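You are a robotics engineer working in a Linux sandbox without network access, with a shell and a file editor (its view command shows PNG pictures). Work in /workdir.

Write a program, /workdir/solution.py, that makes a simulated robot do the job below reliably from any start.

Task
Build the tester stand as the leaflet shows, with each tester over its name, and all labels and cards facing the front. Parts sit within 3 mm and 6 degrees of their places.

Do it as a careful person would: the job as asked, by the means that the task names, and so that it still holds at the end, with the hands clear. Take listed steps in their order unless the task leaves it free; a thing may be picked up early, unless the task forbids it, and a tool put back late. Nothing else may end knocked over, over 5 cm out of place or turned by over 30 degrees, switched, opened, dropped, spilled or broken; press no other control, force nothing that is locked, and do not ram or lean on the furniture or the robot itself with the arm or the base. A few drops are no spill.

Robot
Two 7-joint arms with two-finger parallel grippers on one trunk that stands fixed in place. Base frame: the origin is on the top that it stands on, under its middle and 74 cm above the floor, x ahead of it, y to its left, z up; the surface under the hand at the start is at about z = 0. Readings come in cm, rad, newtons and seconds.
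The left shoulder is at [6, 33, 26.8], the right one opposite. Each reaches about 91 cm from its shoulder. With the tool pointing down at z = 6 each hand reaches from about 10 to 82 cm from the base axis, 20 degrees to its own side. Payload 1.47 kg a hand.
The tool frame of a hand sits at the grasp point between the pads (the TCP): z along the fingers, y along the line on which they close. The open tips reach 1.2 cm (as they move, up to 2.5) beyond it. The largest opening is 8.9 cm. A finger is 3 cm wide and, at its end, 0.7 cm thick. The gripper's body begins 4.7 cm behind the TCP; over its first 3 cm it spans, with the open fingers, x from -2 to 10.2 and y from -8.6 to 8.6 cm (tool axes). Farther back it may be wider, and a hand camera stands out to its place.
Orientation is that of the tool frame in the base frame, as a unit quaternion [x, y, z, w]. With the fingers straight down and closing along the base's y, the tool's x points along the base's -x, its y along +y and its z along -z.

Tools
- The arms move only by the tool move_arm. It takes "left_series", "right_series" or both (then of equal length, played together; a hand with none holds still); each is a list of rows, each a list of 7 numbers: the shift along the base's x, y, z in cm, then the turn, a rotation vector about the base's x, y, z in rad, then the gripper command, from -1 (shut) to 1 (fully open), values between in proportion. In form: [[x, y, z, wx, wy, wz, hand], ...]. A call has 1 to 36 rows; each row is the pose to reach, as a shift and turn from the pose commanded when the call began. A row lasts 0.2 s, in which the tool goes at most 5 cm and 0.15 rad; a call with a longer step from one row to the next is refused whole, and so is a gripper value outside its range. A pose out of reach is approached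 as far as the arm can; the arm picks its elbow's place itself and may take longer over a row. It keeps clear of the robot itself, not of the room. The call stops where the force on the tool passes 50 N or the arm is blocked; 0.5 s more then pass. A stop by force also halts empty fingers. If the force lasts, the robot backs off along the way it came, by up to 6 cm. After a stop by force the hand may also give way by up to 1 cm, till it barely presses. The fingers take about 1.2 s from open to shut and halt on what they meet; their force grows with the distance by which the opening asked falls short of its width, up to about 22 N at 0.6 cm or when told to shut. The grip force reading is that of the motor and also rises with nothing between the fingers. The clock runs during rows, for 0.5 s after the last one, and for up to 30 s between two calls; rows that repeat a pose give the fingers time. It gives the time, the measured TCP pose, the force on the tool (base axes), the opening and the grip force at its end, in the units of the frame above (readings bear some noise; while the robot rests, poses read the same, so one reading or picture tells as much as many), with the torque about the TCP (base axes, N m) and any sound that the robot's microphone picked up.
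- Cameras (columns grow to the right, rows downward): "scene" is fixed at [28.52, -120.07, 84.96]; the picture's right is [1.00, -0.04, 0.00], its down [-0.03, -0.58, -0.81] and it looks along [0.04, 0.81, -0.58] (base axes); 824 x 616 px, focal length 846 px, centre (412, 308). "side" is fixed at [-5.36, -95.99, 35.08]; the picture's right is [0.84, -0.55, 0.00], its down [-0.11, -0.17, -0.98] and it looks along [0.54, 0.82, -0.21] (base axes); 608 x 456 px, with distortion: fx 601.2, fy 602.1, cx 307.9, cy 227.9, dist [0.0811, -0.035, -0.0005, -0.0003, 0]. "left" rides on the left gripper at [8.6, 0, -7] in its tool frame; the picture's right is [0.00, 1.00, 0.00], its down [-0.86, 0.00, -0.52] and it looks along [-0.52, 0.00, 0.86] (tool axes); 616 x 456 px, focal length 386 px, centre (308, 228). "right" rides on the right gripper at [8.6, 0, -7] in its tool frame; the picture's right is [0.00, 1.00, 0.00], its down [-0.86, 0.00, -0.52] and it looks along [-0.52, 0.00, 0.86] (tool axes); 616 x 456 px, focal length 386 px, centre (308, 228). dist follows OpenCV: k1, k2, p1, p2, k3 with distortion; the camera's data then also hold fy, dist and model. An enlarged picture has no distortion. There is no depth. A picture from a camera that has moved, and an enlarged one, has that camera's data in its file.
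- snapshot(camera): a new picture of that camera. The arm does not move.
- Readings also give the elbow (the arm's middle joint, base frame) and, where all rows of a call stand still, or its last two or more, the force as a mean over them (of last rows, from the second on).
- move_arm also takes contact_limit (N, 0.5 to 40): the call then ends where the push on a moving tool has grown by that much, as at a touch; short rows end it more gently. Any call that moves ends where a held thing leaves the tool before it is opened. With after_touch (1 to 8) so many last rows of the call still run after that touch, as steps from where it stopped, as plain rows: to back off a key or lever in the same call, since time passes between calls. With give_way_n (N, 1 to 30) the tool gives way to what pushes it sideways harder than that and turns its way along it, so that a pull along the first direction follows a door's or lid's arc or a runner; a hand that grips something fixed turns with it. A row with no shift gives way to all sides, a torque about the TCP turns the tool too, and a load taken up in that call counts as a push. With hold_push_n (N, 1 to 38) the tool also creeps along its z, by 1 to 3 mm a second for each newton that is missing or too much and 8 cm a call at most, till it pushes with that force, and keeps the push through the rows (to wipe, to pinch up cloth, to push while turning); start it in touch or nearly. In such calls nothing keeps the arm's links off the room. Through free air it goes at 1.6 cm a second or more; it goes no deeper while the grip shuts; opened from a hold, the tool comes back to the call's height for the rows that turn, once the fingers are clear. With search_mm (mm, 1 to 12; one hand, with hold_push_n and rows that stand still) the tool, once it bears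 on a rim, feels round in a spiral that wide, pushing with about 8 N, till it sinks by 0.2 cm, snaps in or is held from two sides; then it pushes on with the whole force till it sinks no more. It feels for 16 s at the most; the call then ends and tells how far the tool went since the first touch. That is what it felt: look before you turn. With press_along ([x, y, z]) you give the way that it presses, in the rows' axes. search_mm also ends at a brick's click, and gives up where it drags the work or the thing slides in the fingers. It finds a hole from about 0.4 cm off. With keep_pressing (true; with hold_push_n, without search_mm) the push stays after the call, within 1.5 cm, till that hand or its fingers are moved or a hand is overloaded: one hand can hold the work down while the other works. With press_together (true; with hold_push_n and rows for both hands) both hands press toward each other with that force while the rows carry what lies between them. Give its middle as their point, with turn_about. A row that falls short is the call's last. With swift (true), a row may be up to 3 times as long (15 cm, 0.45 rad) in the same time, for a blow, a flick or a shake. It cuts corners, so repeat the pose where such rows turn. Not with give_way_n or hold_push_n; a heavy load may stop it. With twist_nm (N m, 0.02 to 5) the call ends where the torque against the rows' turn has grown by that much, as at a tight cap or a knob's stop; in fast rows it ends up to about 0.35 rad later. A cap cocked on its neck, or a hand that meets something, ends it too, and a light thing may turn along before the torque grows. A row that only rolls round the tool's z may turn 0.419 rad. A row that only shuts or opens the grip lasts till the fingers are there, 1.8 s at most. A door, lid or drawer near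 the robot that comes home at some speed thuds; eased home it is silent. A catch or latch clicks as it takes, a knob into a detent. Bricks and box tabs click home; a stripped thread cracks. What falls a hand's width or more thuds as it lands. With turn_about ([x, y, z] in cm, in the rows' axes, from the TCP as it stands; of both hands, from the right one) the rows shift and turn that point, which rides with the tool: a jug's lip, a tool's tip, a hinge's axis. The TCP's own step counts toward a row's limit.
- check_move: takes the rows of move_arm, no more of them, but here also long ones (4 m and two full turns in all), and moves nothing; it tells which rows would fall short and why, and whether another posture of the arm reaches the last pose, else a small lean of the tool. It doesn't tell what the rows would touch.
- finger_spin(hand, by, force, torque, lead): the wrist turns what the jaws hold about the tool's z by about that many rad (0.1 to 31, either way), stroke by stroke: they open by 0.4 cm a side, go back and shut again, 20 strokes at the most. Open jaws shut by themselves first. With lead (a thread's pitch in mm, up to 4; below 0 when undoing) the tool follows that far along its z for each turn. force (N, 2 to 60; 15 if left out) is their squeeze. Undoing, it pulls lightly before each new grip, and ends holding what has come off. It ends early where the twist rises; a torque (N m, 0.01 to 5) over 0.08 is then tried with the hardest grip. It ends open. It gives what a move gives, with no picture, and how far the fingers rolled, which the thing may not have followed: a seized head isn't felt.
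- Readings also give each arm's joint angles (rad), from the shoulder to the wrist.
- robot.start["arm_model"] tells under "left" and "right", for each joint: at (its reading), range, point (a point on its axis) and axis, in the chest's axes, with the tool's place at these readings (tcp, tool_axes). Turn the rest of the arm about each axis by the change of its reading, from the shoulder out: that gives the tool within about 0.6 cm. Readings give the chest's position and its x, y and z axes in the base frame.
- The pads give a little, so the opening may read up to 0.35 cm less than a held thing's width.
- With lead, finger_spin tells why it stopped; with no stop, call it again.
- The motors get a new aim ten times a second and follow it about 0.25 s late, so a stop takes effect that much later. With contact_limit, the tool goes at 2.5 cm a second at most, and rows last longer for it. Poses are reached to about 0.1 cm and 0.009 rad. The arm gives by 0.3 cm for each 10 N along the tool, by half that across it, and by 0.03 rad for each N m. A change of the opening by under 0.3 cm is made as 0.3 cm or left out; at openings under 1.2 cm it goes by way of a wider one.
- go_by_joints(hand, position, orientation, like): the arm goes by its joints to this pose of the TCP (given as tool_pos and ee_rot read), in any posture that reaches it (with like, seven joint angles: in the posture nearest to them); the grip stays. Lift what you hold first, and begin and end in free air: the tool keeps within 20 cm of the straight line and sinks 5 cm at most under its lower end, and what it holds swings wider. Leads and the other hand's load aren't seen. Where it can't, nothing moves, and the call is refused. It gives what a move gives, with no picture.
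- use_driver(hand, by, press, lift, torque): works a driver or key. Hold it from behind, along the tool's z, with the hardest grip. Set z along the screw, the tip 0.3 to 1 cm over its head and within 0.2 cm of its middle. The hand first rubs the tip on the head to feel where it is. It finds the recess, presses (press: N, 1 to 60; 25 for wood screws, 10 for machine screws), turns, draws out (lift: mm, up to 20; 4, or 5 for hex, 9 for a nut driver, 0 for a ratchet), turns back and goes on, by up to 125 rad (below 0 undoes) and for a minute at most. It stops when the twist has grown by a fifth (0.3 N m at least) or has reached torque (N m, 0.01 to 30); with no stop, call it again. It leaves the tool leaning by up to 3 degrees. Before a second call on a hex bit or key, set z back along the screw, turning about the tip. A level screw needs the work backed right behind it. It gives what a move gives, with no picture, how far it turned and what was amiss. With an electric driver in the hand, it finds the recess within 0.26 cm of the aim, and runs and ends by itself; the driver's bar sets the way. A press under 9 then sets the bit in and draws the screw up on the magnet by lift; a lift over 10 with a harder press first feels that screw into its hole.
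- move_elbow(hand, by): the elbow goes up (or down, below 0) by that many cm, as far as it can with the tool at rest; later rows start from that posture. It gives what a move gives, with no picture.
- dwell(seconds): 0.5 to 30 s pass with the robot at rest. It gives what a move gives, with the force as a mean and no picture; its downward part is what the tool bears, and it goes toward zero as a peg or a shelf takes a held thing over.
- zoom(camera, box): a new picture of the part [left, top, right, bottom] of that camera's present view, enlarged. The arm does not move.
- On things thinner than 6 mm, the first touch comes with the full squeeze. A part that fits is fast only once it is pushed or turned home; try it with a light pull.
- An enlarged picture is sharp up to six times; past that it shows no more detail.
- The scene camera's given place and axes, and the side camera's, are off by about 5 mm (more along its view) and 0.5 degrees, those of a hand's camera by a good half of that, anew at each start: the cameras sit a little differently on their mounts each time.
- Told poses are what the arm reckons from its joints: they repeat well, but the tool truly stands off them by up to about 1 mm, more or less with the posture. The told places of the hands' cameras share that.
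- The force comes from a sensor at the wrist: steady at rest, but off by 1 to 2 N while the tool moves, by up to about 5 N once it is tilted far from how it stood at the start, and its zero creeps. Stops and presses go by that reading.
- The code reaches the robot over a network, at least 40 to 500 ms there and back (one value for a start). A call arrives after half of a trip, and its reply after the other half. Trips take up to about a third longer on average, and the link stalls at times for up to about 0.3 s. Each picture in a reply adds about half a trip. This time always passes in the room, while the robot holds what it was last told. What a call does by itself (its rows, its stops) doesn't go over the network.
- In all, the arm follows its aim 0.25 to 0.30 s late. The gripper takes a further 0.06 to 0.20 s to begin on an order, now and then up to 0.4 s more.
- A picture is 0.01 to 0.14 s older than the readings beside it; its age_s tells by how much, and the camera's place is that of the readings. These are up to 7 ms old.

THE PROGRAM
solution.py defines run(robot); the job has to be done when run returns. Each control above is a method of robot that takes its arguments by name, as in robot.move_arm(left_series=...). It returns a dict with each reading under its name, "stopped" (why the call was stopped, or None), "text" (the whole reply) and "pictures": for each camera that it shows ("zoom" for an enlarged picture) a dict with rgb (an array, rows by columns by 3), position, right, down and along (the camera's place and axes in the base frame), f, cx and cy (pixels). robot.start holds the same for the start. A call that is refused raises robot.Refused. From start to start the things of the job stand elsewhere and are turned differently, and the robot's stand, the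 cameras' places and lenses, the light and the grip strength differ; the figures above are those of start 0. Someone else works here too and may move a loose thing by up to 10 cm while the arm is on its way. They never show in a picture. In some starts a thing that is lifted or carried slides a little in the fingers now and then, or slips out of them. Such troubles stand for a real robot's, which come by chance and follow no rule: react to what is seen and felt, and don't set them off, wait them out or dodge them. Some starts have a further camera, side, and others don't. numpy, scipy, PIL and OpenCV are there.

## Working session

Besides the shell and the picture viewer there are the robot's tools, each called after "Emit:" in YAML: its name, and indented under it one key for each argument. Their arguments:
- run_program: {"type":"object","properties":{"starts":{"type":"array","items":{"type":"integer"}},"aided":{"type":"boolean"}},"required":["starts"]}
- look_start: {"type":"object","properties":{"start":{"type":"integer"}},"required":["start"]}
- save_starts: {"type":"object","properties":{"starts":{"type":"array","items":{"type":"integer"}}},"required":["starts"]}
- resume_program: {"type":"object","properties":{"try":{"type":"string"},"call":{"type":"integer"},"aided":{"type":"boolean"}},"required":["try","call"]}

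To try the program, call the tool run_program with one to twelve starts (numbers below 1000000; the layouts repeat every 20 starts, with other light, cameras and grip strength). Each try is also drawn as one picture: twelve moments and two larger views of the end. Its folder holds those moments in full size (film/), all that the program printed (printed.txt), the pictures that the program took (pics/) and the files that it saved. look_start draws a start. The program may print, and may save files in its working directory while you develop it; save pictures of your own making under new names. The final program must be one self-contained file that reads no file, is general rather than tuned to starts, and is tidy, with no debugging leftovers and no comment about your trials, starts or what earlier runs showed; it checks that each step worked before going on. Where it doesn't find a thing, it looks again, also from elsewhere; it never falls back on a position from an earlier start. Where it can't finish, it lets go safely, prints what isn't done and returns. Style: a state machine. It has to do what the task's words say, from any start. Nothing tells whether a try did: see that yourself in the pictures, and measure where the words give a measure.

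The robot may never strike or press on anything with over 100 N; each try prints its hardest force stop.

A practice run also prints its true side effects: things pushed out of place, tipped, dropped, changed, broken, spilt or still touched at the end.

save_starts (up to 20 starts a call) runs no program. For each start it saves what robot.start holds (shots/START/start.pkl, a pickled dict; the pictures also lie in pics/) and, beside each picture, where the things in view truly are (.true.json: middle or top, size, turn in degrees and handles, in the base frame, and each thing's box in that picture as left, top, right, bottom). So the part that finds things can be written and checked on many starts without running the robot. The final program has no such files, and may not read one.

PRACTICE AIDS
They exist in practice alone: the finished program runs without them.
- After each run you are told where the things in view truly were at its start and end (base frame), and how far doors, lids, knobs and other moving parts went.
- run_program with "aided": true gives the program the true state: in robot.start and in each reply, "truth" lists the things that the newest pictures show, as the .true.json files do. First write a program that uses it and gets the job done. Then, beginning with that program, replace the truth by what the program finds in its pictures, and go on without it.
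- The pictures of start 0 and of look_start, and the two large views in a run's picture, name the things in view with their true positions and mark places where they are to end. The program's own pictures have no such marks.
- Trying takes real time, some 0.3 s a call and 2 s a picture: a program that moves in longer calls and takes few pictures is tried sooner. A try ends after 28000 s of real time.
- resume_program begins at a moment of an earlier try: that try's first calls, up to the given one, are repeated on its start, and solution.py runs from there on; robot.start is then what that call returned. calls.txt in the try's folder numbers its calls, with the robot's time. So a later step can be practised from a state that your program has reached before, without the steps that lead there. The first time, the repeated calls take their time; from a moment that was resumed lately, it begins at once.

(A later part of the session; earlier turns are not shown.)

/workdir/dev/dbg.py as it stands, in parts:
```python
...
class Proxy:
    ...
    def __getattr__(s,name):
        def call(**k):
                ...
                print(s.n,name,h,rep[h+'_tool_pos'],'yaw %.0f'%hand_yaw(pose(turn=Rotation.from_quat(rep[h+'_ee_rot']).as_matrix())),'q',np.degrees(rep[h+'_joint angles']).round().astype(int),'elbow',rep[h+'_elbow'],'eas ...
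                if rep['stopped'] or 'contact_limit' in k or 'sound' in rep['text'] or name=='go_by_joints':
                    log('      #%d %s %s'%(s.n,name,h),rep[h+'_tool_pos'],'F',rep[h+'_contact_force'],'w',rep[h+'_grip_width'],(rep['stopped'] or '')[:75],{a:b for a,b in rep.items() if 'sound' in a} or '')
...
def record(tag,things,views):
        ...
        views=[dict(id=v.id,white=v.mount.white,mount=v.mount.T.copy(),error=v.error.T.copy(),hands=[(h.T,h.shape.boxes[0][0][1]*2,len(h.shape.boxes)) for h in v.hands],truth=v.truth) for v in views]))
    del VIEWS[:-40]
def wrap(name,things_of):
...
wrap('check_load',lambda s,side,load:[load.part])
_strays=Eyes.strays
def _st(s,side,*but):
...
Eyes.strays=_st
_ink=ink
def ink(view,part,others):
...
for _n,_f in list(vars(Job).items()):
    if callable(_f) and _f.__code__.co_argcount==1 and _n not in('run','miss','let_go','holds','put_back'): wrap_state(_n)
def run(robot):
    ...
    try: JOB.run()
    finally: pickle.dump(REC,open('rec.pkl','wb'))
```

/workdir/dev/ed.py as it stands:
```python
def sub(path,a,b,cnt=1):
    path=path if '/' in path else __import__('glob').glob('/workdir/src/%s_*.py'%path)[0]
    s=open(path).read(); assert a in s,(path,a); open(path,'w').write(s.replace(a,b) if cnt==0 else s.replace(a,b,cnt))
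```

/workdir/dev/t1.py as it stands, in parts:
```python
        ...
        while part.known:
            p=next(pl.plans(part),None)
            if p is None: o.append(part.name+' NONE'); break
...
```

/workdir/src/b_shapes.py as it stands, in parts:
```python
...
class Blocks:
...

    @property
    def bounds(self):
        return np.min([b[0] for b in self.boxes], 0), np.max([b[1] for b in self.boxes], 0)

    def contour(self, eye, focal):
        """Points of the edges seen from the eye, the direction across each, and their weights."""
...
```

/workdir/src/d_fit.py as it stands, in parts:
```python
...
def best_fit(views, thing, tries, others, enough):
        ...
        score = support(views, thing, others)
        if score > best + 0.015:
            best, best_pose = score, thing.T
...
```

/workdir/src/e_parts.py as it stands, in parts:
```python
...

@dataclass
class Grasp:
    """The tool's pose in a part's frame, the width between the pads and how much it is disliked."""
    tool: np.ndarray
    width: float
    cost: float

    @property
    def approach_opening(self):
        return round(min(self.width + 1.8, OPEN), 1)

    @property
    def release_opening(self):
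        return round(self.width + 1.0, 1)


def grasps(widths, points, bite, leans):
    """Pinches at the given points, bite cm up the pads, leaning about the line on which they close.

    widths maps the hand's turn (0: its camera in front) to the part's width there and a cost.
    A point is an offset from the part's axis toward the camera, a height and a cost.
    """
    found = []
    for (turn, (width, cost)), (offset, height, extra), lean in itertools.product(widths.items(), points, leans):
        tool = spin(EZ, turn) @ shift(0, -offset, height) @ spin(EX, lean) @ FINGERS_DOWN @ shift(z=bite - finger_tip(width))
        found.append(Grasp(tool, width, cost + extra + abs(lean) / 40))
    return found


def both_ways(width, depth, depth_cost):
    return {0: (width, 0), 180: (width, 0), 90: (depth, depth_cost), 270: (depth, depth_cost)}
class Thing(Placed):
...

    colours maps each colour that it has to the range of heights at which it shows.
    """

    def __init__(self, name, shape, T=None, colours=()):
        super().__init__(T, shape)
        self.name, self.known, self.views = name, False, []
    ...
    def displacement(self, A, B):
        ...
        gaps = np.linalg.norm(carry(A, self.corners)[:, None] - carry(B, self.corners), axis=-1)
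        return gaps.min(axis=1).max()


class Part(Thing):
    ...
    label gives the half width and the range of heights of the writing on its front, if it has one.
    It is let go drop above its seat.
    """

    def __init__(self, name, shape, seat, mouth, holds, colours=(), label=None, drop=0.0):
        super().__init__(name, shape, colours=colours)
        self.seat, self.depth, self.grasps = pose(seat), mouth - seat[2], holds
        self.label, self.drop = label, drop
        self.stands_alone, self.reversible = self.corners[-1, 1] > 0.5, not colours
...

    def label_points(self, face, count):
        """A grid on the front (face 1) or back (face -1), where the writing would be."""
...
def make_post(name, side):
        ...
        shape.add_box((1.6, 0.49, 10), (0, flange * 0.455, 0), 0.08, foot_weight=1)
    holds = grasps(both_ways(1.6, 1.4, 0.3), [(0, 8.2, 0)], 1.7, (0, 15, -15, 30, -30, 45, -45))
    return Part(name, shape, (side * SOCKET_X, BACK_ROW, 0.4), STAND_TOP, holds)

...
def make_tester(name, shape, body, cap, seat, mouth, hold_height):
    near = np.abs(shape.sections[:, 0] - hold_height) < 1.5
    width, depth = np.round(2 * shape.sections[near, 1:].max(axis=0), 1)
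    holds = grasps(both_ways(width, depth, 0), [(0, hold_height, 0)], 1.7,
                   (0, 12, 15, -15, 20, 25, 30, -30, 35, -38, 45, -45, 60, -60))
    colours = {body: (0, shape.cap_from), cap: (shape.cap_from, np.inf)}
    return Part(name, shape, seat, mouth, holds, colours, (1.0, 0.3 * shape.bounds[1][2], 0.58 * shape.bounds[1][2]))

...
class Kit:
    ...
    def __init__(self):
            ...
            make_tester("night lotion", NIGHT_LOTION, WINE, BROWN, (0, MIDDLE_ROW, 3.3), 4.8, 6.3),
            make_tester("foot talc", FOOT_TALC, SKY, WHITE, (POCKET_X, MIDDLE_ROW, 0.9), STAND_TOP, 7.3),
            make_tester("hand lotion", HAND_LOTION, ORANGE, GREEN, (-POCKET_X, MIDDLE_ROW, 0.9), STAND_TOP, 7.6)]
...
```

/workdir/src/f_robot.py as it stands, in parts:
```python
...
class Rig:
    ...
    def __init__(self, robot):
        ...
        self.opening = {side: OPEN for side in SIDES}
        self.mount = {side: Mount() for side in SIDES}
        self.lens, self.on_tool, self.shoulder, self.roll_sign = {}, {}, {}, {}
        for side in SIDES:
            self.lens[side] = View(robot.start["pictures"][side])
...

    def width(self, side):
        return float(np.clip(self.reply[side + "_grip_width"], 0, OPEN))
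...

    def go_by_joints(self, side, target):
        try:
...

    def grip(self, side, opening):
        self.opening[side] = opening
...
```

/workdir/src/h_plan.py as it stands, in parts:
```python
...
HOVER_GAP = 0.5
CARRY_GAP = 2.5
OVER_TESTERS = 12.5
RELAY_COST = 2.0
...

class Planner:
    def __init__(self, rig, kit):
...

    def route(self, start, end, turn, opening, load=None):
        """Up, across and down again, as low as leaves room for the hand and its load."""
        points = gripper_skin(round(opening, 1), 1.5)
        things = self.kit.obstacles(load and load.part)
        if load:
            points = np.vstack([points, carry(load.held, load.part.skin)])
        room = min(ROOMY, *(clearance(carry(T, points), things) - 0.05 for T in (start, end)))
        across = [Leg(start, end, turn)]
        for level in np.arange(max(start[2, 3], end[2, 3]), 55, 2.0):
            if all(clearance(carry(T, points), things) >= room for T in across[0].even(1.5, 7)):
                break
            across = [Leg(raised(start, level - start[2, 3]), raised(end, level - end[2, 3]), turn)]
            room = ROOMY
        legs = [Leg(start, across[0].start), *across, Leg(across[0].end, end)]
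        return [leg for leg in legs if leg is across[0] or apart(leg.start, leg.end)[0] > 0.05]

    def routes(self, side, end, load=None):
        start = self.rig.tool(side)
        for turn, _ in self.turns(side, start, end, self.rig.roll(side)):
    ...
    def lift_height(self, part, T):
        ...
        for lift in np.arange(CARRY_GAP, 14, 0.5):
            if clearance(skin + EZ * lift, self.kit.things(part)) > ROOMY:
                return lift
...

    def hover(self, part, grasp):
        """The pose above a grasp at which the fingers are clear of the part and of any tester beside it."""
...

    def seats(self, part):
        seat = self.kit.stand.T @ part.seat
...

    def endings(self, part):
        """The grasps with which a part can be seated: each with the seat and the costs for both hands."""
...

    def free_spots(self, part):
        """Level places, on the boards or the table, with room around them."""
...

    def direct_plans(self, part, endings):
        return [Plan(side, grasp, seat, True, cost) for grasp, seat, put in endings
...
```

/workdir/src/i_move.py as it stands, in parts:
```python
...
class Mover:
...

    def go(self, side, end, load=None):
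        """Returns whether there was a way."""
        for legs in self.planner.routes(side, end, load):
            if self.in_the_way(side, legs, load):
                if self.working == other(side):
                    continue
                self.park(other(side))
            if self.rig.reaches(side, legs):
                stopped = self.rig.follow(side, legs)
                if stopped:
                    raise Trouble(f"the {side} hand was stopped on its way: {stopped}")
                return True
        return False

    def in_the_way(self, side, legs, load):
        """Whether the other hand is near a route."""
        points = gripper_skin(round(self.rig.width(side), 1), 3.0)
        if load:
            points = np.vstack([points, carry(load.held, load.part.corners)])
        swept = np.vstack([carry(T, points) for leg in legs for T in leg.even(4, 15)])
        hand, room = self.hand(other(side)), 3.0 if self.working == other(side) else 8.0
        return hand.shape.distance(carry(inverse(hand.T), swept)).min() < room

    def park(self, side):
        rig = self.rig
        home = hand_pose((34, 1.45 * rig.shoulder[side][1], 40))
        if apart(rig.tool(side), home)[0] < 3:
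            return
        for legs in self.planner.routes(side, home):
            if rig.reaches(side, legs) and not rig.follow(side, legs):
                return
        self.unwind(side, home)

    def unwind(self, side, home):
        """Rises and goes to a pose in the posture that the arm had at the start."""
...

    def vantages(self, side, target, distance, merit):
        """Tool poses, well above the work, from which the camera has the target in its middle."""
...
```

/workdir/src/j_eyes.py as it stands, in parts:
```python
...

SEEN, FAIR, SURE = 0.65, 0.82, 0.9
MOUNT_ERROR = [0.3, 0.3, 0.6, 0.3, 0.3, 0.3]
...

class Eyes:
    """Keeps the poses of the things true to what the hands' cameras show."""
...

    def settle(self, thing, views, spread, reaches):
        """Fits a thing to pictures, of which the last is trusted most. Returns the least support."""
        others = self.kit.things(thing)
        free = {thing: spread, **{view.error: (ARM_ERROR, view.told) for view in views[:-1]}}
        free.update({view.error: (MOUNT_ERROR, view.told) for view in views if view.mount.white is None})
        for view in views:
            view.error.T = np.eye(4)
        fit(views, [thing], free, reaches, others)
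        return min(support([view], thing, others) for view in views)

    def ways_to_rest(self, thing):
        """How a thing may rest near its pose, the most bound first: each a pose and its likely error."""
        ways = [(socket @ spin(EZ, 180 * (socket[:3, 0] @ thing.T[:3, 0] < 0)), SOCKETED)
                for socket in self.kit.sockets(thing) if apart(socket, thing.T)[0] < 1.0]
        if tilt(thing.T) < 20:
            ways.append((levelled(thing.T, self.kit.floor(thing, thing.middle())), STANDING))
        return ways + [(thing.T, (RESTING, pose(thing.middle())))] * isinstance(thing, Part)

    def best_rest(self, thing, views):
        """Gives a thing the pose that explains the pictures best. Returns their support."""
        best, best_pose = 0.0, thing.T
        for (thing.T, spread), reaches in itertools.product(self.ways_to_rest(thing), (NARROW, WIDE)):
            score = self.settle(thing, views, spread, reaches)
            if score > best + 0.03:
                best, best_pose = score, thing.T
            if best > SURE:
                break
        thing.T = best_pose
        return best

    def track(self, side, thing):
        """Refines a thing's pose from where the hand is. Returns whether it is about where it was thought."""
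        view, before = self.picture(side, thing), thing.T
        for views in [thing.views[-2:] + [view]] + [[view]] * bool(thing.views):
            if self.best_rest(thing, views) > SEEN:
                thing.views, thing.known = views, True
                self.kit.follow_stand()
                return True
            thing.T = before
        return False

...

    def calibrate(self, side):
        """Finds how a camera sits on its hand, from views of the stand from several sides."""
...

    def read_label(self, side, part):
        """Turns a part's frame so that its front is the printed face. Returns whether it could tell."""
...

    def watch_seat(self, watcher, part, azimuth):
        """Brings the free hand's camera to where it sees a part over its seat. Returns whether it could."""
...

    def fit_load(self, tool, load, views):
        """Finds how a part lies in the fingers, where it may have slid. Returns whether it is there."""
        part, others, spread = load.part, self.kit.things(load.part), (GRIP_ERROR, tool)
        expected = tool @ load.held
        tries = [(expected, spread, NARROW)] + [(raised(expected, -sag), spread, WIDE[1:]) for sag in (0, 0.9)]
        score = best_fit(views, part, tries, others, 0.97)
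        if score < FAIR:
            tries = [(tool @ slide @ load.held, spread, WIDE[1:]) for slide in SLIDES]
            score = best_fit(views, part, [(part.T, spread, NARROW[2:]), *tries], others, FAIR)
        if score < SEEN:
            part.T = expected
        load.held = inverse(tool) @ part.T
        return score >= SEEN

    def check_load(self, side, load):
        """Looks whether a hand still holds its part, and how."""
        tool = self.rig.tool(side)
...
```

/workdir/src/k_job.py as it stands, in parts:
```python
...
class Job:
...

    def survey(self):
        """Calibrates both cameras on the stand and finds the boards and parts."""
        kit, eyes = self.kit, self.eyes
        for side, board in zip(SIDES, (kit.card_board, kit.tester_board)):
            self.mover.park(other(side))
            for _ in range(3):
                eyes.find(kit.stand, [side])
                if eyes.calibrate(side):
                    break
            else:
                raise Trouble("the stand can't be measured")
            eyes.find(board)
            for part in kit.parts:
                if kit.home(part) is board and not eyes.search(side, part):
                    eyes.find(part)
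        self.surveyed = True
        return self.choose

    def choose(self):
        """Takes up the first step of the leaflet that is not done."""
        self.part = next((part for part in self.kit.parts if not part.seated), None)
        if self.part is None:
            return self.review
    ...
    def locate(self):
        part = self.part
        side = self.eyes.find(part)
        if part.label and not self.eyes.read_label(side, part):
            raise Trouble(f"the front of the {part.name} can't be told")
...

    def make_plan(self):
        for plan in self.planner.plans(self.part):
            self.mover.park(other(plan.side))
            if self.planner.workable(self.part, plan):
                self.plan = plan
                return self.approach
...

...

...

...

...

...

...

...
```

```bash
cd /workdir && python3 - <<'E'
import sys; sys.path.insert(0,'dev')
from ed import sub
def between(letter,a,b,new):
    import glob
    p=glob.glob('src/%s_*.py'%letter)[0]; s=open(p).read(); i=s.index(a); j=s.index(b,i) if b else len(s)
    open(p,'w').write(s[:i]+new+s[j:])
open('dev/ed.py','a').write('''
def between(letter,a,b,new):
    p=__import__('glob').glob('/workdir/src/%s_*.py'%letter)[0]; s=open(p).read(); i=s.index(a); j=s.index(b,i) if b else len(s)
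    open(p,'w').write(s[:i]+new+s[j:])
''')
# parts
sub('e','''    colours maps each colour that it has to the range of heights at which it shows.
    """
''','''    colours maps each colour that it has to the range of heights at which it shows.
    """

    reversible = False
''')
sub('e','''        return gaps.min(axis=1).max()
''','''        alike = self.reversible | (self.corners[:, None, 2] == self.corners[:, 2])
        return np.where(alike, gaps, np.inf).min(axis=1).max()
''')
sub('e','''def both_ways(''','''def low_grasps(shape, widths, height):
    """Slanting pinches for a part that lies on its side, with a corner of each finger just above the floor."""
    found = []
    for (turn, width), lean, gap in itertools.product(widths.items(), (45, -45, 60, -60), (0.4, 0.6)):
        below_axis = shape.bounds[1][1 if turn % 180 == 0 else 0] - gap
        bite = (below_axis - 1.5 * np.cos(np.radians(lean))) / abs(np.sin(np.radians(lean)))
        found += grasps({turn: width}, [(0, height, 3 * gap)], bite, [lean])
    return found


def both_ways(''')
sub('e','''    It is let go drop above its seat.
    """

    def __init__(self, name, shape, seat, mouth, holds, colours=(), label=None, drop=0.0):''','''    It is let go drop above its seat. The low holds are for when it has fallen over.
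    """

    def __init__(self, name, shape, seat, mouth, holds, colours=(), label=None, drop=0.0, low_holds=()):''')
sub('e','self.label, self.drop = label, drop','self.label, self.drop, self.low_grasps = label, drop, list(low_holds)')
sub('e','''    def label_points(''','''    @property
    def fallen(self):
        return tilt(self.T) > 20

    def label_points(''')
sub('e','''    holds = grasps(both_ways(1.6, 1.4, 0.3), [(0, 8.2, 0)], 1.7, (0, 15, -15, 30, -30, 45, -45))
    return Part(name, shape, (side * SOCKET_X, BACK_ROW, 0.4), STAND_TOP, holds)''','''    widths = both_ways(1.6, 1.4, 0.3)
    holds = grasps(widths, [(0, 8.2, 0)], 1.7, (0, 15, -15, 30, -30, 45, -45, 60, -60))
    return Part(name, shape, (side * SOCKET_X, BACK_ROW, 0.4), STAND_TOP, holds, low_holds=low_grasps(shape, widths, 7.5))''')
sub('e','''    width, depth = np.round(2 * shape.sections[near, 1:].max(axis=0), 1)
    holds = grasps(both_ways(width, depth, 0), [(0, hold_height, 0)], 1.7,
                   (0, 12, 15, -15, 20, 25, 30, -30, 35, -38, 45, -45, 60, -60))
''','''    widths = both_ways(*np.round(2 * shape.sections[near, 1:].max(axis=0), 1), 0)
    holds = grasps(widths, [(0, hold_height, 0)], 1.7, (0, 12, 15, -15, 20, 25, 30, -30, 35, -38, 45, -45, 60, -60))
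''')
sub('e','''    return Part(name, shape, seat, mouth, holds, colours, (1.0, 0.3 * shape.bounds[1][2], 0.58 * shape.bounds[1][2]))''','''    label = (1.0, 0.3 * shape.bounds[1][2], 0.58 * shape.bounds[1][2])
    return Part(name, shape, seat, mouth, holds, colours, label, low_holds=low_grasps(shape, widths, hold_height))''')
sub('e','''            make_tester("foot talc"''','''            make_tester("foot talc"''')
# rig
between('f','    def go_by_joints(','    def grip(','''    def in_home_posture(self, side):
        joints = self.home_joints[side]
        return joints is not None and np.abs(np.subtract(joints, self.reply[side + "_joint angles"])).max() < 0.2

    def take_home_posture(self, side):
        """Goes home by the joints, in a posture like the one that the arm had at the start."""
        home = self.home(side)
        try:
            self.reply = self.robot.go_by_joints(
                hand=side, position=home[:3, 3].tolist(), orientation=Rotation.from_matrix(home[:3, :3]).as_quat().tolist(),
                like=list(self.robot.start[side + "_joint angles"]))
        except self.robot.Refused as refusal:
            if apart(self.tool(side), home)[0] > 3:
                raise Trouble(f"the {side} arm can't get out of the way") from refusal
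        self.home_joints[side] = self.reply[side + "_joint angles"]

''')
sub('f','''        self.mount = {side: Mount() for side in SIDES}
''','''        self.mount = {side: Mount() for side in SIDES}
        self.home_joints = dict.fromkeys(SIDES)
''')
sub('f','''    def width(self, side):''','''    def home(self, side):
        return hand_pose((34, 1.45 * self.shoulder[side][1], 40), 60 * np.sign(self.shoulder[side][1]))

    def width(self, side):''')
# mover
between('i','    def go(self, side','    def in_the_way(','''    def go(self, side, end, load=None):
        """Returns whether there was a way."""
        for legs in self.planner.routes(side, end, load):
            if self.in_the_way(side, legs, load):
                if self.working == other(side):
                    continue
                self.park(other(side))
            if self.make_room(side, legs) if load else self.rig.reaches(side, legs):
                stopped = self.rig.follow(side, legs)
                if stopped:
                    raise Trouble(f"the {side} hand was stopped on its way: {stopped}")
                return True
        return False

    def make_room(self, side, legs):
        """Returns whether an arm can follow the legs, if need be after parking the other one."""
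        if self.rig.reaches(side, legs):
            return True
        self.park(other(side))
        return self.rig.reaches(side, legs)

''')
between('i','    def park(self','    def vantages(','''    def park(self, side):
        rig, here, home = self.rig, self.rig.tool(side), self.rig.home(side)
        if apart(here, home)[0] > 3:
            legs = next((legs for legs in self.planner.routes(side, home) if rig.reaches(side, legs)), None)
            rig.follow(side, legs or [Leg(here, raised(here, max(0.0, 36 - here[2, 3])))])
        if not rig.in_home_posture(side):
            if rig.tool(side)[2, 3] < 28:
                raise Trouble(f"the {side} hand can't rise")
            rig.take_home_posture(side)

''')
# planner
sub('h','CARRY_GAP = 2.5\n','CARRY_GAP, SAG = 3.2, 1.5\n')
between('h','@dataclass\nclass Load','class Planner','''@dataclass
class Load:
    """A part in a hand: its pose in the tool frame now and when it was gripped, and where it was taken from."""
    part: Part
    grasp: Grasp
    held: np.ndarray
    gripped: np.ndarray
    origin: np.ndarray


@dataclass
class Plan:
    """Which hand takes a part from a pose, how, and where it sets it down.

    That is its seat, or else a place from which one of the sequels can take it there.
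    """
    side: str
    grasp: Grasp
    start: np.ndarray
    goal: np.ndarray
    cost: float
    sequels: list = ()
    in_reach: bool = None

    @property
    def final(self):
        return not self.sequels


''')
between('h','    def route(self','    def routes(','''    def route(self, start, end, turn, opening, load=None):
        """Up, across and down again, as low as leaves room for the hand and for its load, even if that sags."""
        hand, things = gripper_skin(round(opening, 1), 1.5), self.kit.obstacles(load and load.part)

        def room_at(T):
            cargo = [carry(raised(T, -sag) @ load.held, load.part.skin) for sag in (0, SAG)] if load else []
            return clearance(np.vstack([carry(T, hand), *cargo]), things)

        room = ROOMY if load else min(ROOMY, room_at(start) - 0.05, room_at(end) - 0.05)
        across = Leg(start, end, turn)
        for level in np.arange(max(start[2, 3], end[2, 3]), 55, 1.5):
            if all(room_at(T) >= room for T in [across.start, *across.even(1.5, 7)]):
                break
            across, room = Leg(raised(start, level - start[2, 3]), raised(end, level - end[2, 3]), turn), ROOMY
        legs = [Leg(start, across.start), across, Leg(across.end, end)]
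        return [leg for leg in legs if leg is across or apart(leg.start, leg.end)[0] > 0.05]

''')
between('h','    def hover(self','    def seats(','''    def hover(self, part, T, grasp):
        """The pose above a grasp at which the fingers are clear of the part and of any tester beside it."""
        tool = T @ grasp.tool
        tips = carry(tool, gripper_skin(grasp.approach_opening, 1.5))[:, 2].min()
        return raised(tool, max(carry(T, part.corners)[:, 2].max() + 2.5, OVER_TESTERS) - tips)

    def grasp_costs(self, part, T, grasp, opening):
        """For each hand, how awkward it is to hold a part at a pose and to come and go there."""
        tool = T @ grasp.tool
        if tool[2, 2] > -0.45 or abs(tool[2, 1]) > 0.5:
            return np.full(2, np.inf)
        costs = np.array([self.stretch_cost(side, tool) for side in SIDES]) + 3 * abs(tool[2, 1])
        if costs.min() == np.inf:
            return costs
        things = self.kit.obstacles(part)
        room = min(approach_clearance(tool, opening, things), clearance(carry(tool, gripper_skin(grasp.width)), things))
        return costs + (2.5 * max(0, 1.0 - room) if room > TIGHT else np.inf)

''')
between('h','    def endings(self','    def free_spots(','''    def endings(self, part, holds):
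        """The grasps with which a part can be seated: each with the seat and the costs for both hands."""
        found = []
        for grasp, seat in itertools.product(holds, self.seats(part)):
            costs = self.grasp_costs(part, raised(seat, part.drop), grasp, grasp.release_opening)
            if costs.min() < np.inf:
                found.append((grasp, seat, costs + grasp.cost + 0.5 * max(0, (seat @ grasp.tool)[0, 0] + 0.5)))
        return sorted(found, key=lambda ending: ending[2].min())

''')
between('h','    def direct_plans(',None,'''    def direct_plans(self, part, start, endings):
        return cheapest(Plan(side, grasp, start, seat, cost) for grasp, seat, put in endings
                        for side, cost in zip(SIDES, put + self.grasp_costs(part, start, grasp, grasp.approach_opening)))

    def relay_plans(self, part, starts, holds, fee):
        """Plans that stand a part somewhere from where a hand can take it to its seat."""
        takes = [(start, grasp, grasp.cost + self.grasp_costs(part, start, grasp, grasp.approach_opening))
                 for start, grasp in itertools.product(starts, holds)]
        takes = sorted((take for take in takes if take[2].min() < np.inf), key=lambda take: take[2].min())
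        endings, stops = self.endings(part, part.grasps)[:5], []
        for at, turn in itertools.product(self.free_spots(part) if takes else [], (0, -45, 45, -90, 90)):
            goal = pose(at) @ spin(EZ, turn - 90)
            sequels = self.direct_plans(part, goal, endings)[:3]
            if sequels:
                stops.append((sequels[0].cost + abs(turn) / 180, goal, sequels))
        stops.sort(key=lambda stop: stop[0])
        return [Plan(side, grasp, start, goal, fee + after + cost / 2, sequels)
                for (after, goal, sequels), (start, grasp, take) in itertools.product(stops[:20], takes[:12])
                for side, cost in zip(SIDES, take + self.grasp_costs(part, goal, grasp, grasp.release_opening))]

    def plans(self, part, relays):
        """All ways to get a part to its seat or nearer to it, the best first, given the relays that it has had."""
        holds = part.grasps + part.low_grasps * part.fallen
        starts = [part.T] + [part.T @ shift(z=part.height) @ spin(EX, 180)] * (part.reversible and part.fallen)
        endings, fee = self.endings(part, holds), RELAY_COST * (1 + 2 * relays)
        plans = cheapest(plan for start in starts for plan in self.direct_plans(part, start, endings))
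        limit = fee + 1 + min((put.min() for _, _, put in endings), default=0)
        good = [plan for plan in plans if plan.cost < limit][:8]
        yield from good
        plans = plans[len(good):] + (self.relay_plans(part, starts, holds, fee) if part.stands_alone else [])
        yield from cheapest(plans)[:60]

    def workable(self, part, plan):
        """Whether the arms, from where they are, can go through a plan and through one of its sequels."""
        return (plan.final or any(self.in_reach(part, sequel) for sequel in plan.sequels)) and self.in_reach(part, plan)

    def in_reach(self, part, plan):
        if plan.in_reach is None:
            plan.in_reach = any(self.rig.reaches(plan.side, legs) for legs in self.rehearsals(part, plan))
        return plan.in_reach

    def rehearsals(self, part, plan):
        """The whole way of the hand through a plan, for each way in which its wrist might turn."""
        side, grasp = plan.side, plan.grasp
        here, hover, take = self.rig.tool(side), self.hover(part, plan.start, grasp), plan.start @ grasp.tool
        lifted = raised(take, self.lift_height(part, plan.start))
        put = raised(plan.goal, plan.final * part.drop) @ grasp.tool
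        above = raised(plan.goal, CARRY_GAP + plan.final * part.depth) @ grasp.tool
        load = Load(part, grasp, inverse(grasp.tool), inverse(grasp.tool), plan.start)
        for turn, roll in self.turns(side, here, hover, self.rig.roll(side)):
            legs = self.route(here, hover, turn, grasp.approach_opening) + [Leg(hover, take), Leg(take, lifted)]
            for onward, _ in self.turns(side, lifted, above, roll):
                yield legs + self.route(lifted, above, onward, grasp.width, load) + [Leg(above, put)]
''')
sub('h','class Planner:','''def cheapest(plans):
    return sorted((plan for plan in plans if plan.cost < np.inf), key=lambda plan: plan.cost)


class Planner:''')
sub('h','''            if clearance(skin + EZ * lift, self.kit.things(part)) > ROOMY:''','''            if clearance(skin + EZ * (lift - SAG), self.kit.things(part)) > ROOMY:''')
E
```

```text
(no output)
```

```bash
cd /workdir && python3 - <<'E'
import sys; sys.path.insert(0,'dev')
from ed import sub, between
between('j','SEEN, FAIR, SURE','class Eyes','''SEEN, FOUND, FAIR, SURE = 0.65, 0.72, 0.82, 0.9
MOUNT_ERROR = [0.3, 0.3, 0.6, 0.3, 0.3, 0.3]
ARM_ERROR = [0.05, 0.05, 0.05, 0.07, 0.07, 0.07]
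ARMS_APART = [0.1, 0.1, 0.1, 0.12, 0.12, 0.12]
SOCKETED = [0.1, 0.1, 0.04, 0.4, 0.4, 1.0]
STANDING = [1.0, 1.0, 0.04, 0.2, 0.2, 10]
RESTING = [1.0, 1.0, 0.3, 4, 4, 10]
TUMBLED = [0.5, 0.5, 0.5, 8, 8, 8]
STAND_ERROR = [0.3, 0.3, 0.1, 0.15, 0.15, 1.0]
SEAT_PLAY = [0.03, 0.03, 0.02, 0.3, 0.3, 0.5]
SLOT_PLAY, SLOT_LEAN = [0.1, 0.03, 0.02, 1.0, 0.3, 0.5], 4.0
MATE_ERROR = [0.1, 0.1, 0.05, 1.0, 1.0, 1.0]
GRIP_ERROR = [0.3, 0.08, 0.3, 0.7, 3.0, 2.0]
WIDE, NARROW = (1.0, 0.6, 0.3, 0.15, 0.1), (0.3, 0.15, 0.1)
SAGS = (0.0, 0.5, 1.0, 1.5, 2.0, 2.5)
SWINGS = (-6, 6, -14, 14, -25, 25)


def nearer_first(place):
    return SIDES if place[1] > 0 else SIDES[::-1]


''')
between('j','    def settle(self','    def calibrate(','''    def settle(self, thing, views, spread, reaches):
        """Fits a thing to pictures, of which the last is trusted most."""
        free = {thing: spread, **{view.error: (ARM_ERROR, view.told) for view in views[:-1]}}
        free.update({view.error: (MOUNT_ERROR, view.told) for view in views if view.mount.white is None})
        for view in views:
            view.error.T = np.eye(4)
        fit(views, [thing], free, reaches, self.kit.things(thing))

    def ways_to_rest(self, thing):
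        """How a thing may rest near its pose, the most bound first: each a pose and its likely error."""
        if isinstance(thing, Part) and thing.fallen:
            rolls = (0, 90, 45) if thing.reversible else (0,)
            return [(thing.T @ spin(EZ, roll), (TUMBLED, pose(thing.middle()))) for roll in rolls]
        ways = [(socket @ spin(EZ, 180 * (socket[:3, 0] @ thing.T[:3, 0] < 0)), SOCKETED)
                for socket in self.kit.sockets(thing) if apart(socket, thing.T)[0] < 1.0]
        ways.append((levelled(thing.T, self.kit.floor(thing, thing.middle())), STANDING))
        return ways + [(thing.T, (RESTING, pose(thing.middle())))] * isinstance(thing, Part)

    def best_rest(self, thing, views, rating):
        """Gives a thing the pose nearby that explains the pictures best. Returns its rating."""
        best, best_pose = 0.0, thing.T
        for (thing.T, spread), reaches in itertools.product(self.ways_to_rest(thing), (NARROW, WIDE)):
            self.settle(thing, views, spread, reaches)
            score = rating()
            if score > best + 0.03:
                best, best_pose = score, thing.T
            if best > SURE:
                break
        thing.T = best_pose
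        return best

    def track(self, side, thing):
        """Refines a thing's pose from where the hand is. Returns whether it is about where it was thought."""
        view, before, others = self.picture(side, thing), thing.T, self.kit.things(thing)
        for views in [thing.views[-2:] + [view]] + [[view]] * bool(thing.views):
            score = self.best_rest(thing, views, lambda: min(support([v], thing, others) for v in views))
            if score > SEEN and thing.displacement(before, thing.T) < 1.0 and has_colours([view], thing, others):
                thing.views = views
                self.kit.follow_stand()
                return True
            thing.T = before
        return False

    def overlook(self, sides, at, azimuth=0.0, elevation=72.0):
        """Brings the camera of one of the sides over a place. Returns that side, or None."""
        at = np.array([at[0], at[1], 3.0])
        return next((side for side in sides if self.mover.look(side, at, 42, bearing_merit(at, azimuth, elevation))), None)

    def scan(self, sides, at):
        """Pictures of a place from three directions."""
        sides = (self.overlook(sides, at, *bearing) for bearing in ((-55, 58), (55, 58), (0, 72)))
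        return [self.rig.snapshot(side) for side in sides if side]

    def search(self, thing, views, near):
        """Looks for a thing in pictures of a place. Returns whether it is there."""
        before, others = thing.T, self.kit.things(thing)
        best, best_pose = FOUND, None
        for fallen in (False, True)[:1 + isinstance(thing, Part)]:
            for thing.T in itertools.islice(guesses(views, thing, self.kit, near, fallen), 8) if best < FAIR else ():
                score = self.best_rest(thing, views, lambda: support(views, thing, others, least=0.45))
                if score > best and has_colours(views, thing, others):
                    best, best_pose = score, thing.T
                if best > SURE:
                    break
        if best_pose is None:
            thing.T = before
            return False
        thing.T, thing.known = best_pose, True
        thing.views = [view for view in views if support([view], thing, others, least=0.45) > FOUND]
        if isinstance(thing, Part) and thing.displacement(before, thing.T) > 0.6:
            thing.on_stand = None
        self.kit.follow_stand()
        return True

    def has_strayed(self, thing, views):
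        """Whether the pictures show the place of a thing well, and show that it is not there."""
        others = self.kit.things(thing)
        matches = [EdgeMatch(view, thing, 0.3, others) for view in views]
        clear = [match.view for match in matches if match.weight.sum() > 0.4 * match.whole]
        return bool(clear) and (support(clear, thing, others, 0.2) < 0.45 or not has_colours(clear, thing, others))

    def take_stock(self, sides, at, *but):
        """Looks a place over and finds anew what has strayed there. Returns the pictures."""
        views = self.scan(sides, at)
        for thing in self.kit.things(*but):
            if self.has_strayed(thing, views):
                self.search(thing, views, thing.middle())
        return views

    def hunt(self, thing, near, sides=None):
        """Searches for a thing around a place, and then all over the table."""
        thing.known = False
        everywhere = [np.array([27.0, y, 0]) for y in (-28, 0, 28)]
        for place in [near] + sorted(everywhere, key=lambda place: abs(place[1] - near[1])):
            views = self.take_stock(sides or nearer_first(place), place)
            if views and self.search(thing, views, place):
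                return views
        raise Trouble(f"the {thing.name} is not to be seen")

    def find(self, thing, sides=None):
        """Finds a thing where it was, or else wherever it is."""
        near = thing.middle() if thing.known else self.kit.likely_place(thing)
        side = thing.known and self.overlook(sides or nearer_first(near), near)
        if not (side and self.track(side, thing)):
            self.hunt(thing, near, sides)

''')
between('j','    def read_label(','    def watch_seat(','''    def read_label(self, part):
        """Turns a part's frame so that its front is the printed face. Returns whether it could tell."""
        for side in nearer_first(part.middle()):
            if self.mover.look(side, part.middle(), 38, self.face_merit(part)) and self.track(side, part):
                printed = shows_print(part.views[-1], part, self.kit.things(part))
                if printed is not None:
                    from_front = carry(inverse(part.T), part.views[-1].eye)[1] < 0
                    part.T = part.T @ spin(EZ, 0 if printed == from_front else 180)
                    return True
        return False

''')
between('j','    def fit_load(','    def check_load(','''    def fit_load(self, tool, load, views):
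        """Finds how a part lies in the fingers, where it may have slid. Returns whether it is there."""
        part, others, spread = load.part, self.kit.things(load.part), (GRIP_ERROR, tool)
        sagged = [raised(tool @ load.gripped, -sag) for sag in SAGS]
        score = best_fit(views, part, [(T, spread, NARROW) for T in [tool @ load.held, *sagged]], others, 0.96)
        if score < FAIR:
            tips = tool @ shift(z=finger_tip(load.grasp.width) - 1)
            swung = [tips @ spin(EY, swing) @ inverse(tips) @ T for swing in (0, *SWINGS) for T in sagged[::2]]
            tries = [(part.T, spread, NARROW[2:])] + [(T, spread, WIDE[1:]) for T in swung]
            score = best_fit(views, part, tries, others, FAIR)
        if score < SEEN:
            part.T = tool @ load.held
        load.held = inverse(tool) @ part.T
        return score >= SEEN

''')
sub('d','if score > best + 0.015:','if score > best + 0.02:')
between('k','    def survey(self','    def choose(','''    def survey(self):
        """Calibrates both cameras on the stand and finds the boards and parts."""
        kit, eyes = self.kit, self.eyes
        for side, board in zip(SIDES, (kit.card_board, kit.tester_board)):
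            self.mover.park(other(side))
            for _ in range(3):
                eyes.find(kit.stand, [side])
                if eyes.calibrate(side):
                    break
            else:
                raise Trouble("the stand can't be measured")
            views = eyes.hunt(board, kit.likely_place(board), [side])
            for part in kit.parts:
                if kit.home(part) is board:
                    eyes.search(part, views, board.middle())
        for part in kit.parts:
            if not part.known:
                eyes.find(part)
        self.surveyed = True
        return self.choose

''')
sub('k','''        side = self.eyes.find(part)
        if part.label and not self.eyes.read_label(side, part):''','''        self.eyes.find(part)
        if part.label and not self.eyes.read_label(part):''')
between('k','    def make_plan(self','    def lift(self','''    def make_plan(self):
        for side in SIDES:
            self.mover.park(side)
        for plan in self.planner.plans(self.part, self.rounds["relays", self.part]):
            if self.planner.workable(self.part, plan):
                self.plan, self.part.T = plan, plan.start
                return self.approach
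        raise Trouble(f"no hand can take the {self.part.name}")

    def hover(self):
        return self.planner.hover(self.part, self.part.T, self.plan.grasp)

    def approach(self):
        """Brings the open hand over the part and makes sure that nothing there was moved meanwhile."""
        part, side, eyes = self.part, self.side, self.eyes
        self.rig.grip(side, self.plan.grasp.approach_opening)
        if not self.mover.go(side, self.hover()):
            raise Trouble(f"the way to the {part.name} is barred")
        if not eyes.track(side, part):
            print(f"The {part.name} is not where it was.")
            eyes.hunt(part, part.middle())
            return self.choose
        views = [self.rig.snapshot(side)]
        strays = [thing for thing in self.kit.things(part) if eyes.has_strayed(thing, views)
                  and thing not in (self.kit.card_board, self.kit.tester_board)]
        if strays and self.spend_round(("strays", part), 1):
            eyes.take_stock(nearer_first(strays[0].middle()), strays[0].middle())
            return self.choose
        return self.take

    def take(self):
        rig, part, grasp, side = self.rig, self.part, self.plan.grasp, self.side
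        self.mover.nudge(side, self.hover())
        target = part.T @ grasp.tool
        touched = rig.feel(side, target, 0.5, TOUCH + 1)
        if touched and rig.tool(side)[2, 3] > target[2, 3] + 0.4:
            raise Trouble(f"the fingers met something at the {part.name}")
        if not self.eyes.track(side, part) or apart(target, part.T @ grasp.tool)[0] > 0.6:
            raise Trouble(f"the {part.name} is not between the fingers")
        target = part.T @ grasp.tool
        target[2, 3] = rig.tool(side)[2, 3] + (0.25 if touched else max(-0.1, target[2, 3] - rig.tool(side)[2, 3]))
        if apart(rig.tool(side), target)[0] > 0.08:
            self.mover.nudge(side, target)
        self.tare = rig.weight(side)
        rig.grip(side, 0.0)
        if abs(rig.width(side) - grasp.width + 0.15) > 0.45:
            raise Trouble(f"the grip on the {part.name} missed")
        held = inverse(rig.tool(side)) @ part.T
        self.load = Load(part, grasp, held, held, part.T)
        self.mover.working, part.views = side, []
        return self.lift

''')
sub('k','''        self.mover.working = None
        arrived = self.mover.go(self.side, self.goal(CARRY_GAP + self.plan.final * self.part.depth), self.load)
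        self.mover.working = self.side
        if not arrived:
''','''        if not self.mover.go(self.side, self.goal(CARRY_GAP + self.plan.final * self.part.depth), self.load):
''')
sub('k','''            azimuths.reverse()
''','''            azimuths.reverse()
            if not self.mover.make_room(side, [Leg(self.rig.tool(side), self.goal(part.drop))]):
                raise Trouble(f"the {side} arm can't bring the {part.name} down to its seat")
''')
sub('k','''        rig, side = self.rig, self.side
        rig.feel(side, self.goal(0.6), 0.5, TOUCH)
''','''        rig, side = self.rig, self.side
        if not self.holds():
            raise Trouble(f"the {self.part.name} is not in the hand")
        self.rounds["relays", self.part] += 1
        self.mover.nudge(side, self.goal(CARRY_GAP))
        rig.feel(side, self.goal(0.6), 0.5, TOUCH)
''')
sub('k','''raised(here, self.planner.hover(part, grasp)[2, 3] - here[2, 3])''','''raised(here, self.hover()[2, 3] - here[2, 3])''')
sub('k','''        self.let_go()
        return self.choose

    def let_go''','''        self.let_go()
        self.mover.working = None
        return self.choose

    def let_go''')
sub('k','''        self.seat([part], [view for side in SIDES for view in self.eyes.seat_pictures(side, part)])
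''','''        sides = [self.side] + [other(self.side)] * self.eyes.watch_seat(other(self.side), part, 45)
        self.seat([part], [view for side in sides for view in self.eyes.seat_pictures(side, part)])
''')
between('k','    def recover(self','    def withdraw(','''    def recover(self):
        """Goes on with a part that is still held, or else gets the hands clear and looks anew."""
        if not self.spend_round("recover", 12):
            return self.finish
        if self.load and self.holds():
            self.withdraw(self.side)
            self.eyes.find(self.kit.stand, [other(self.side)])
            return self.carry
        lost, self.load, self.mover.working = self.load, None, None
        for side in SIDES:
            if self.rig.opening[side] == 0:
                self.rig.grip(side, self.plan.grasp.release_opening)
            self.withdraw(side)
        if lost:
            self.eyes.hunt(self.part, self.rig.tool(self.side)[:3, 3])
        return self.choose if self.surveyed else self.survey

''')
# debug tail
s=open('dev/dbg.py').read()
s=s.replace("del VIEWS[:-40]","del VIEWS[:-26]\n    for v in VIEWS: v.blurs.clear()")
i=s.index("_strays=Eyes.strays"); j=s.index("_ink=ink")
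s=s[:i]+'''_strayed=Eyes.has_strayed
def _st(s,thing,views):
    r=_strayed(s,thing,views)
    if r: record('strayed',[thing],views); log('    #%d STRAYED'%PX.n,thing.name,versus(thing),[round(float(support([v],thing,s.kit.things(thing),.2)),2) for v in views])
    return r
Eyes.has_strayed=_st
_search=Eyes.search
def _se(s,thing,views,near):
    t0=time.process_time(); r=_search(s,thing,views,near); record('search',[thing],views); REC[-1]['near']=near; REC[-1]['ok']=r
    log('    #%d search %s -> %s'%(PX.n,thing.name,r),show(thing.T),versus(thing),'sup %.2f'%support(views,thing,s.kit.things(thing),least=.45),'cpu %.0f'%(time.process_time()-t0)); return r
Eyes.search=_se
'''+s[j:]
s=s.replace("('run','miss','let_go','holds','put_back')","('run','miss','let_go','holds','put_back','hover')")
s=s.replace("if rep['stopped'] or 'contact_limit' in k or 'sound' in rep['text'] or name=='go_by_joints':","if rep['stopped'] or 'contact_limit' in k or 'sound' in rep['text']:")
s=s.replace("    finally: pickle.dump(REC,open('rec.pkl','wb'))","    finally: pickle.dump(REC,open('rec.pkl','wb')); log('END cpu %.0f rss %.0f MB'%(time.process_time(),__import__('resource').getrusage(0).ru_maxrss/1e3))")
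open('dev/dbg.py','w').write(s)
E
grep -n "view.camera\[:3, 3\]" src/*.py; sed -n '/def go(self/,/return False/p' src/i_move.py; python3 dev/build.py dbg.py
sed -i 's/next(pl.plans(part),None)/next(pl.plans(part,0),None)/' dev/t1.py; cd dev; time python3 t1.py 0 5 6
```

```text
    def go(self, side, end, load=None):
        """Returns whether there was a way."""
        for legs in self.planner.routes(side, end, load):
            if self.in_the_way(side, legs, load):
                if self.working == other(side):
                    continue
                self.park(other(side))
            if self.make_room(side, legs) if load else self.rig.reaches(side, legs):
                stopped = self.rig.follow(side, legs)
                if stopped:
                    raise Trouble(f"the {side} hand was stopped on its way: {stopped}")
                return True
        return False
2170 linesTraceback (most recent call last):
  File "/workdir/dev/t1.py", line 7, in <module>
    p=next(pl.plans(part,0),None)
  File "all", line 1364, in plans
TypeError: can't multiply sequence by non-int of type 'numpy.bool'

real	0m0.702s
user	0m0.658s
sys	0m0.114s
```

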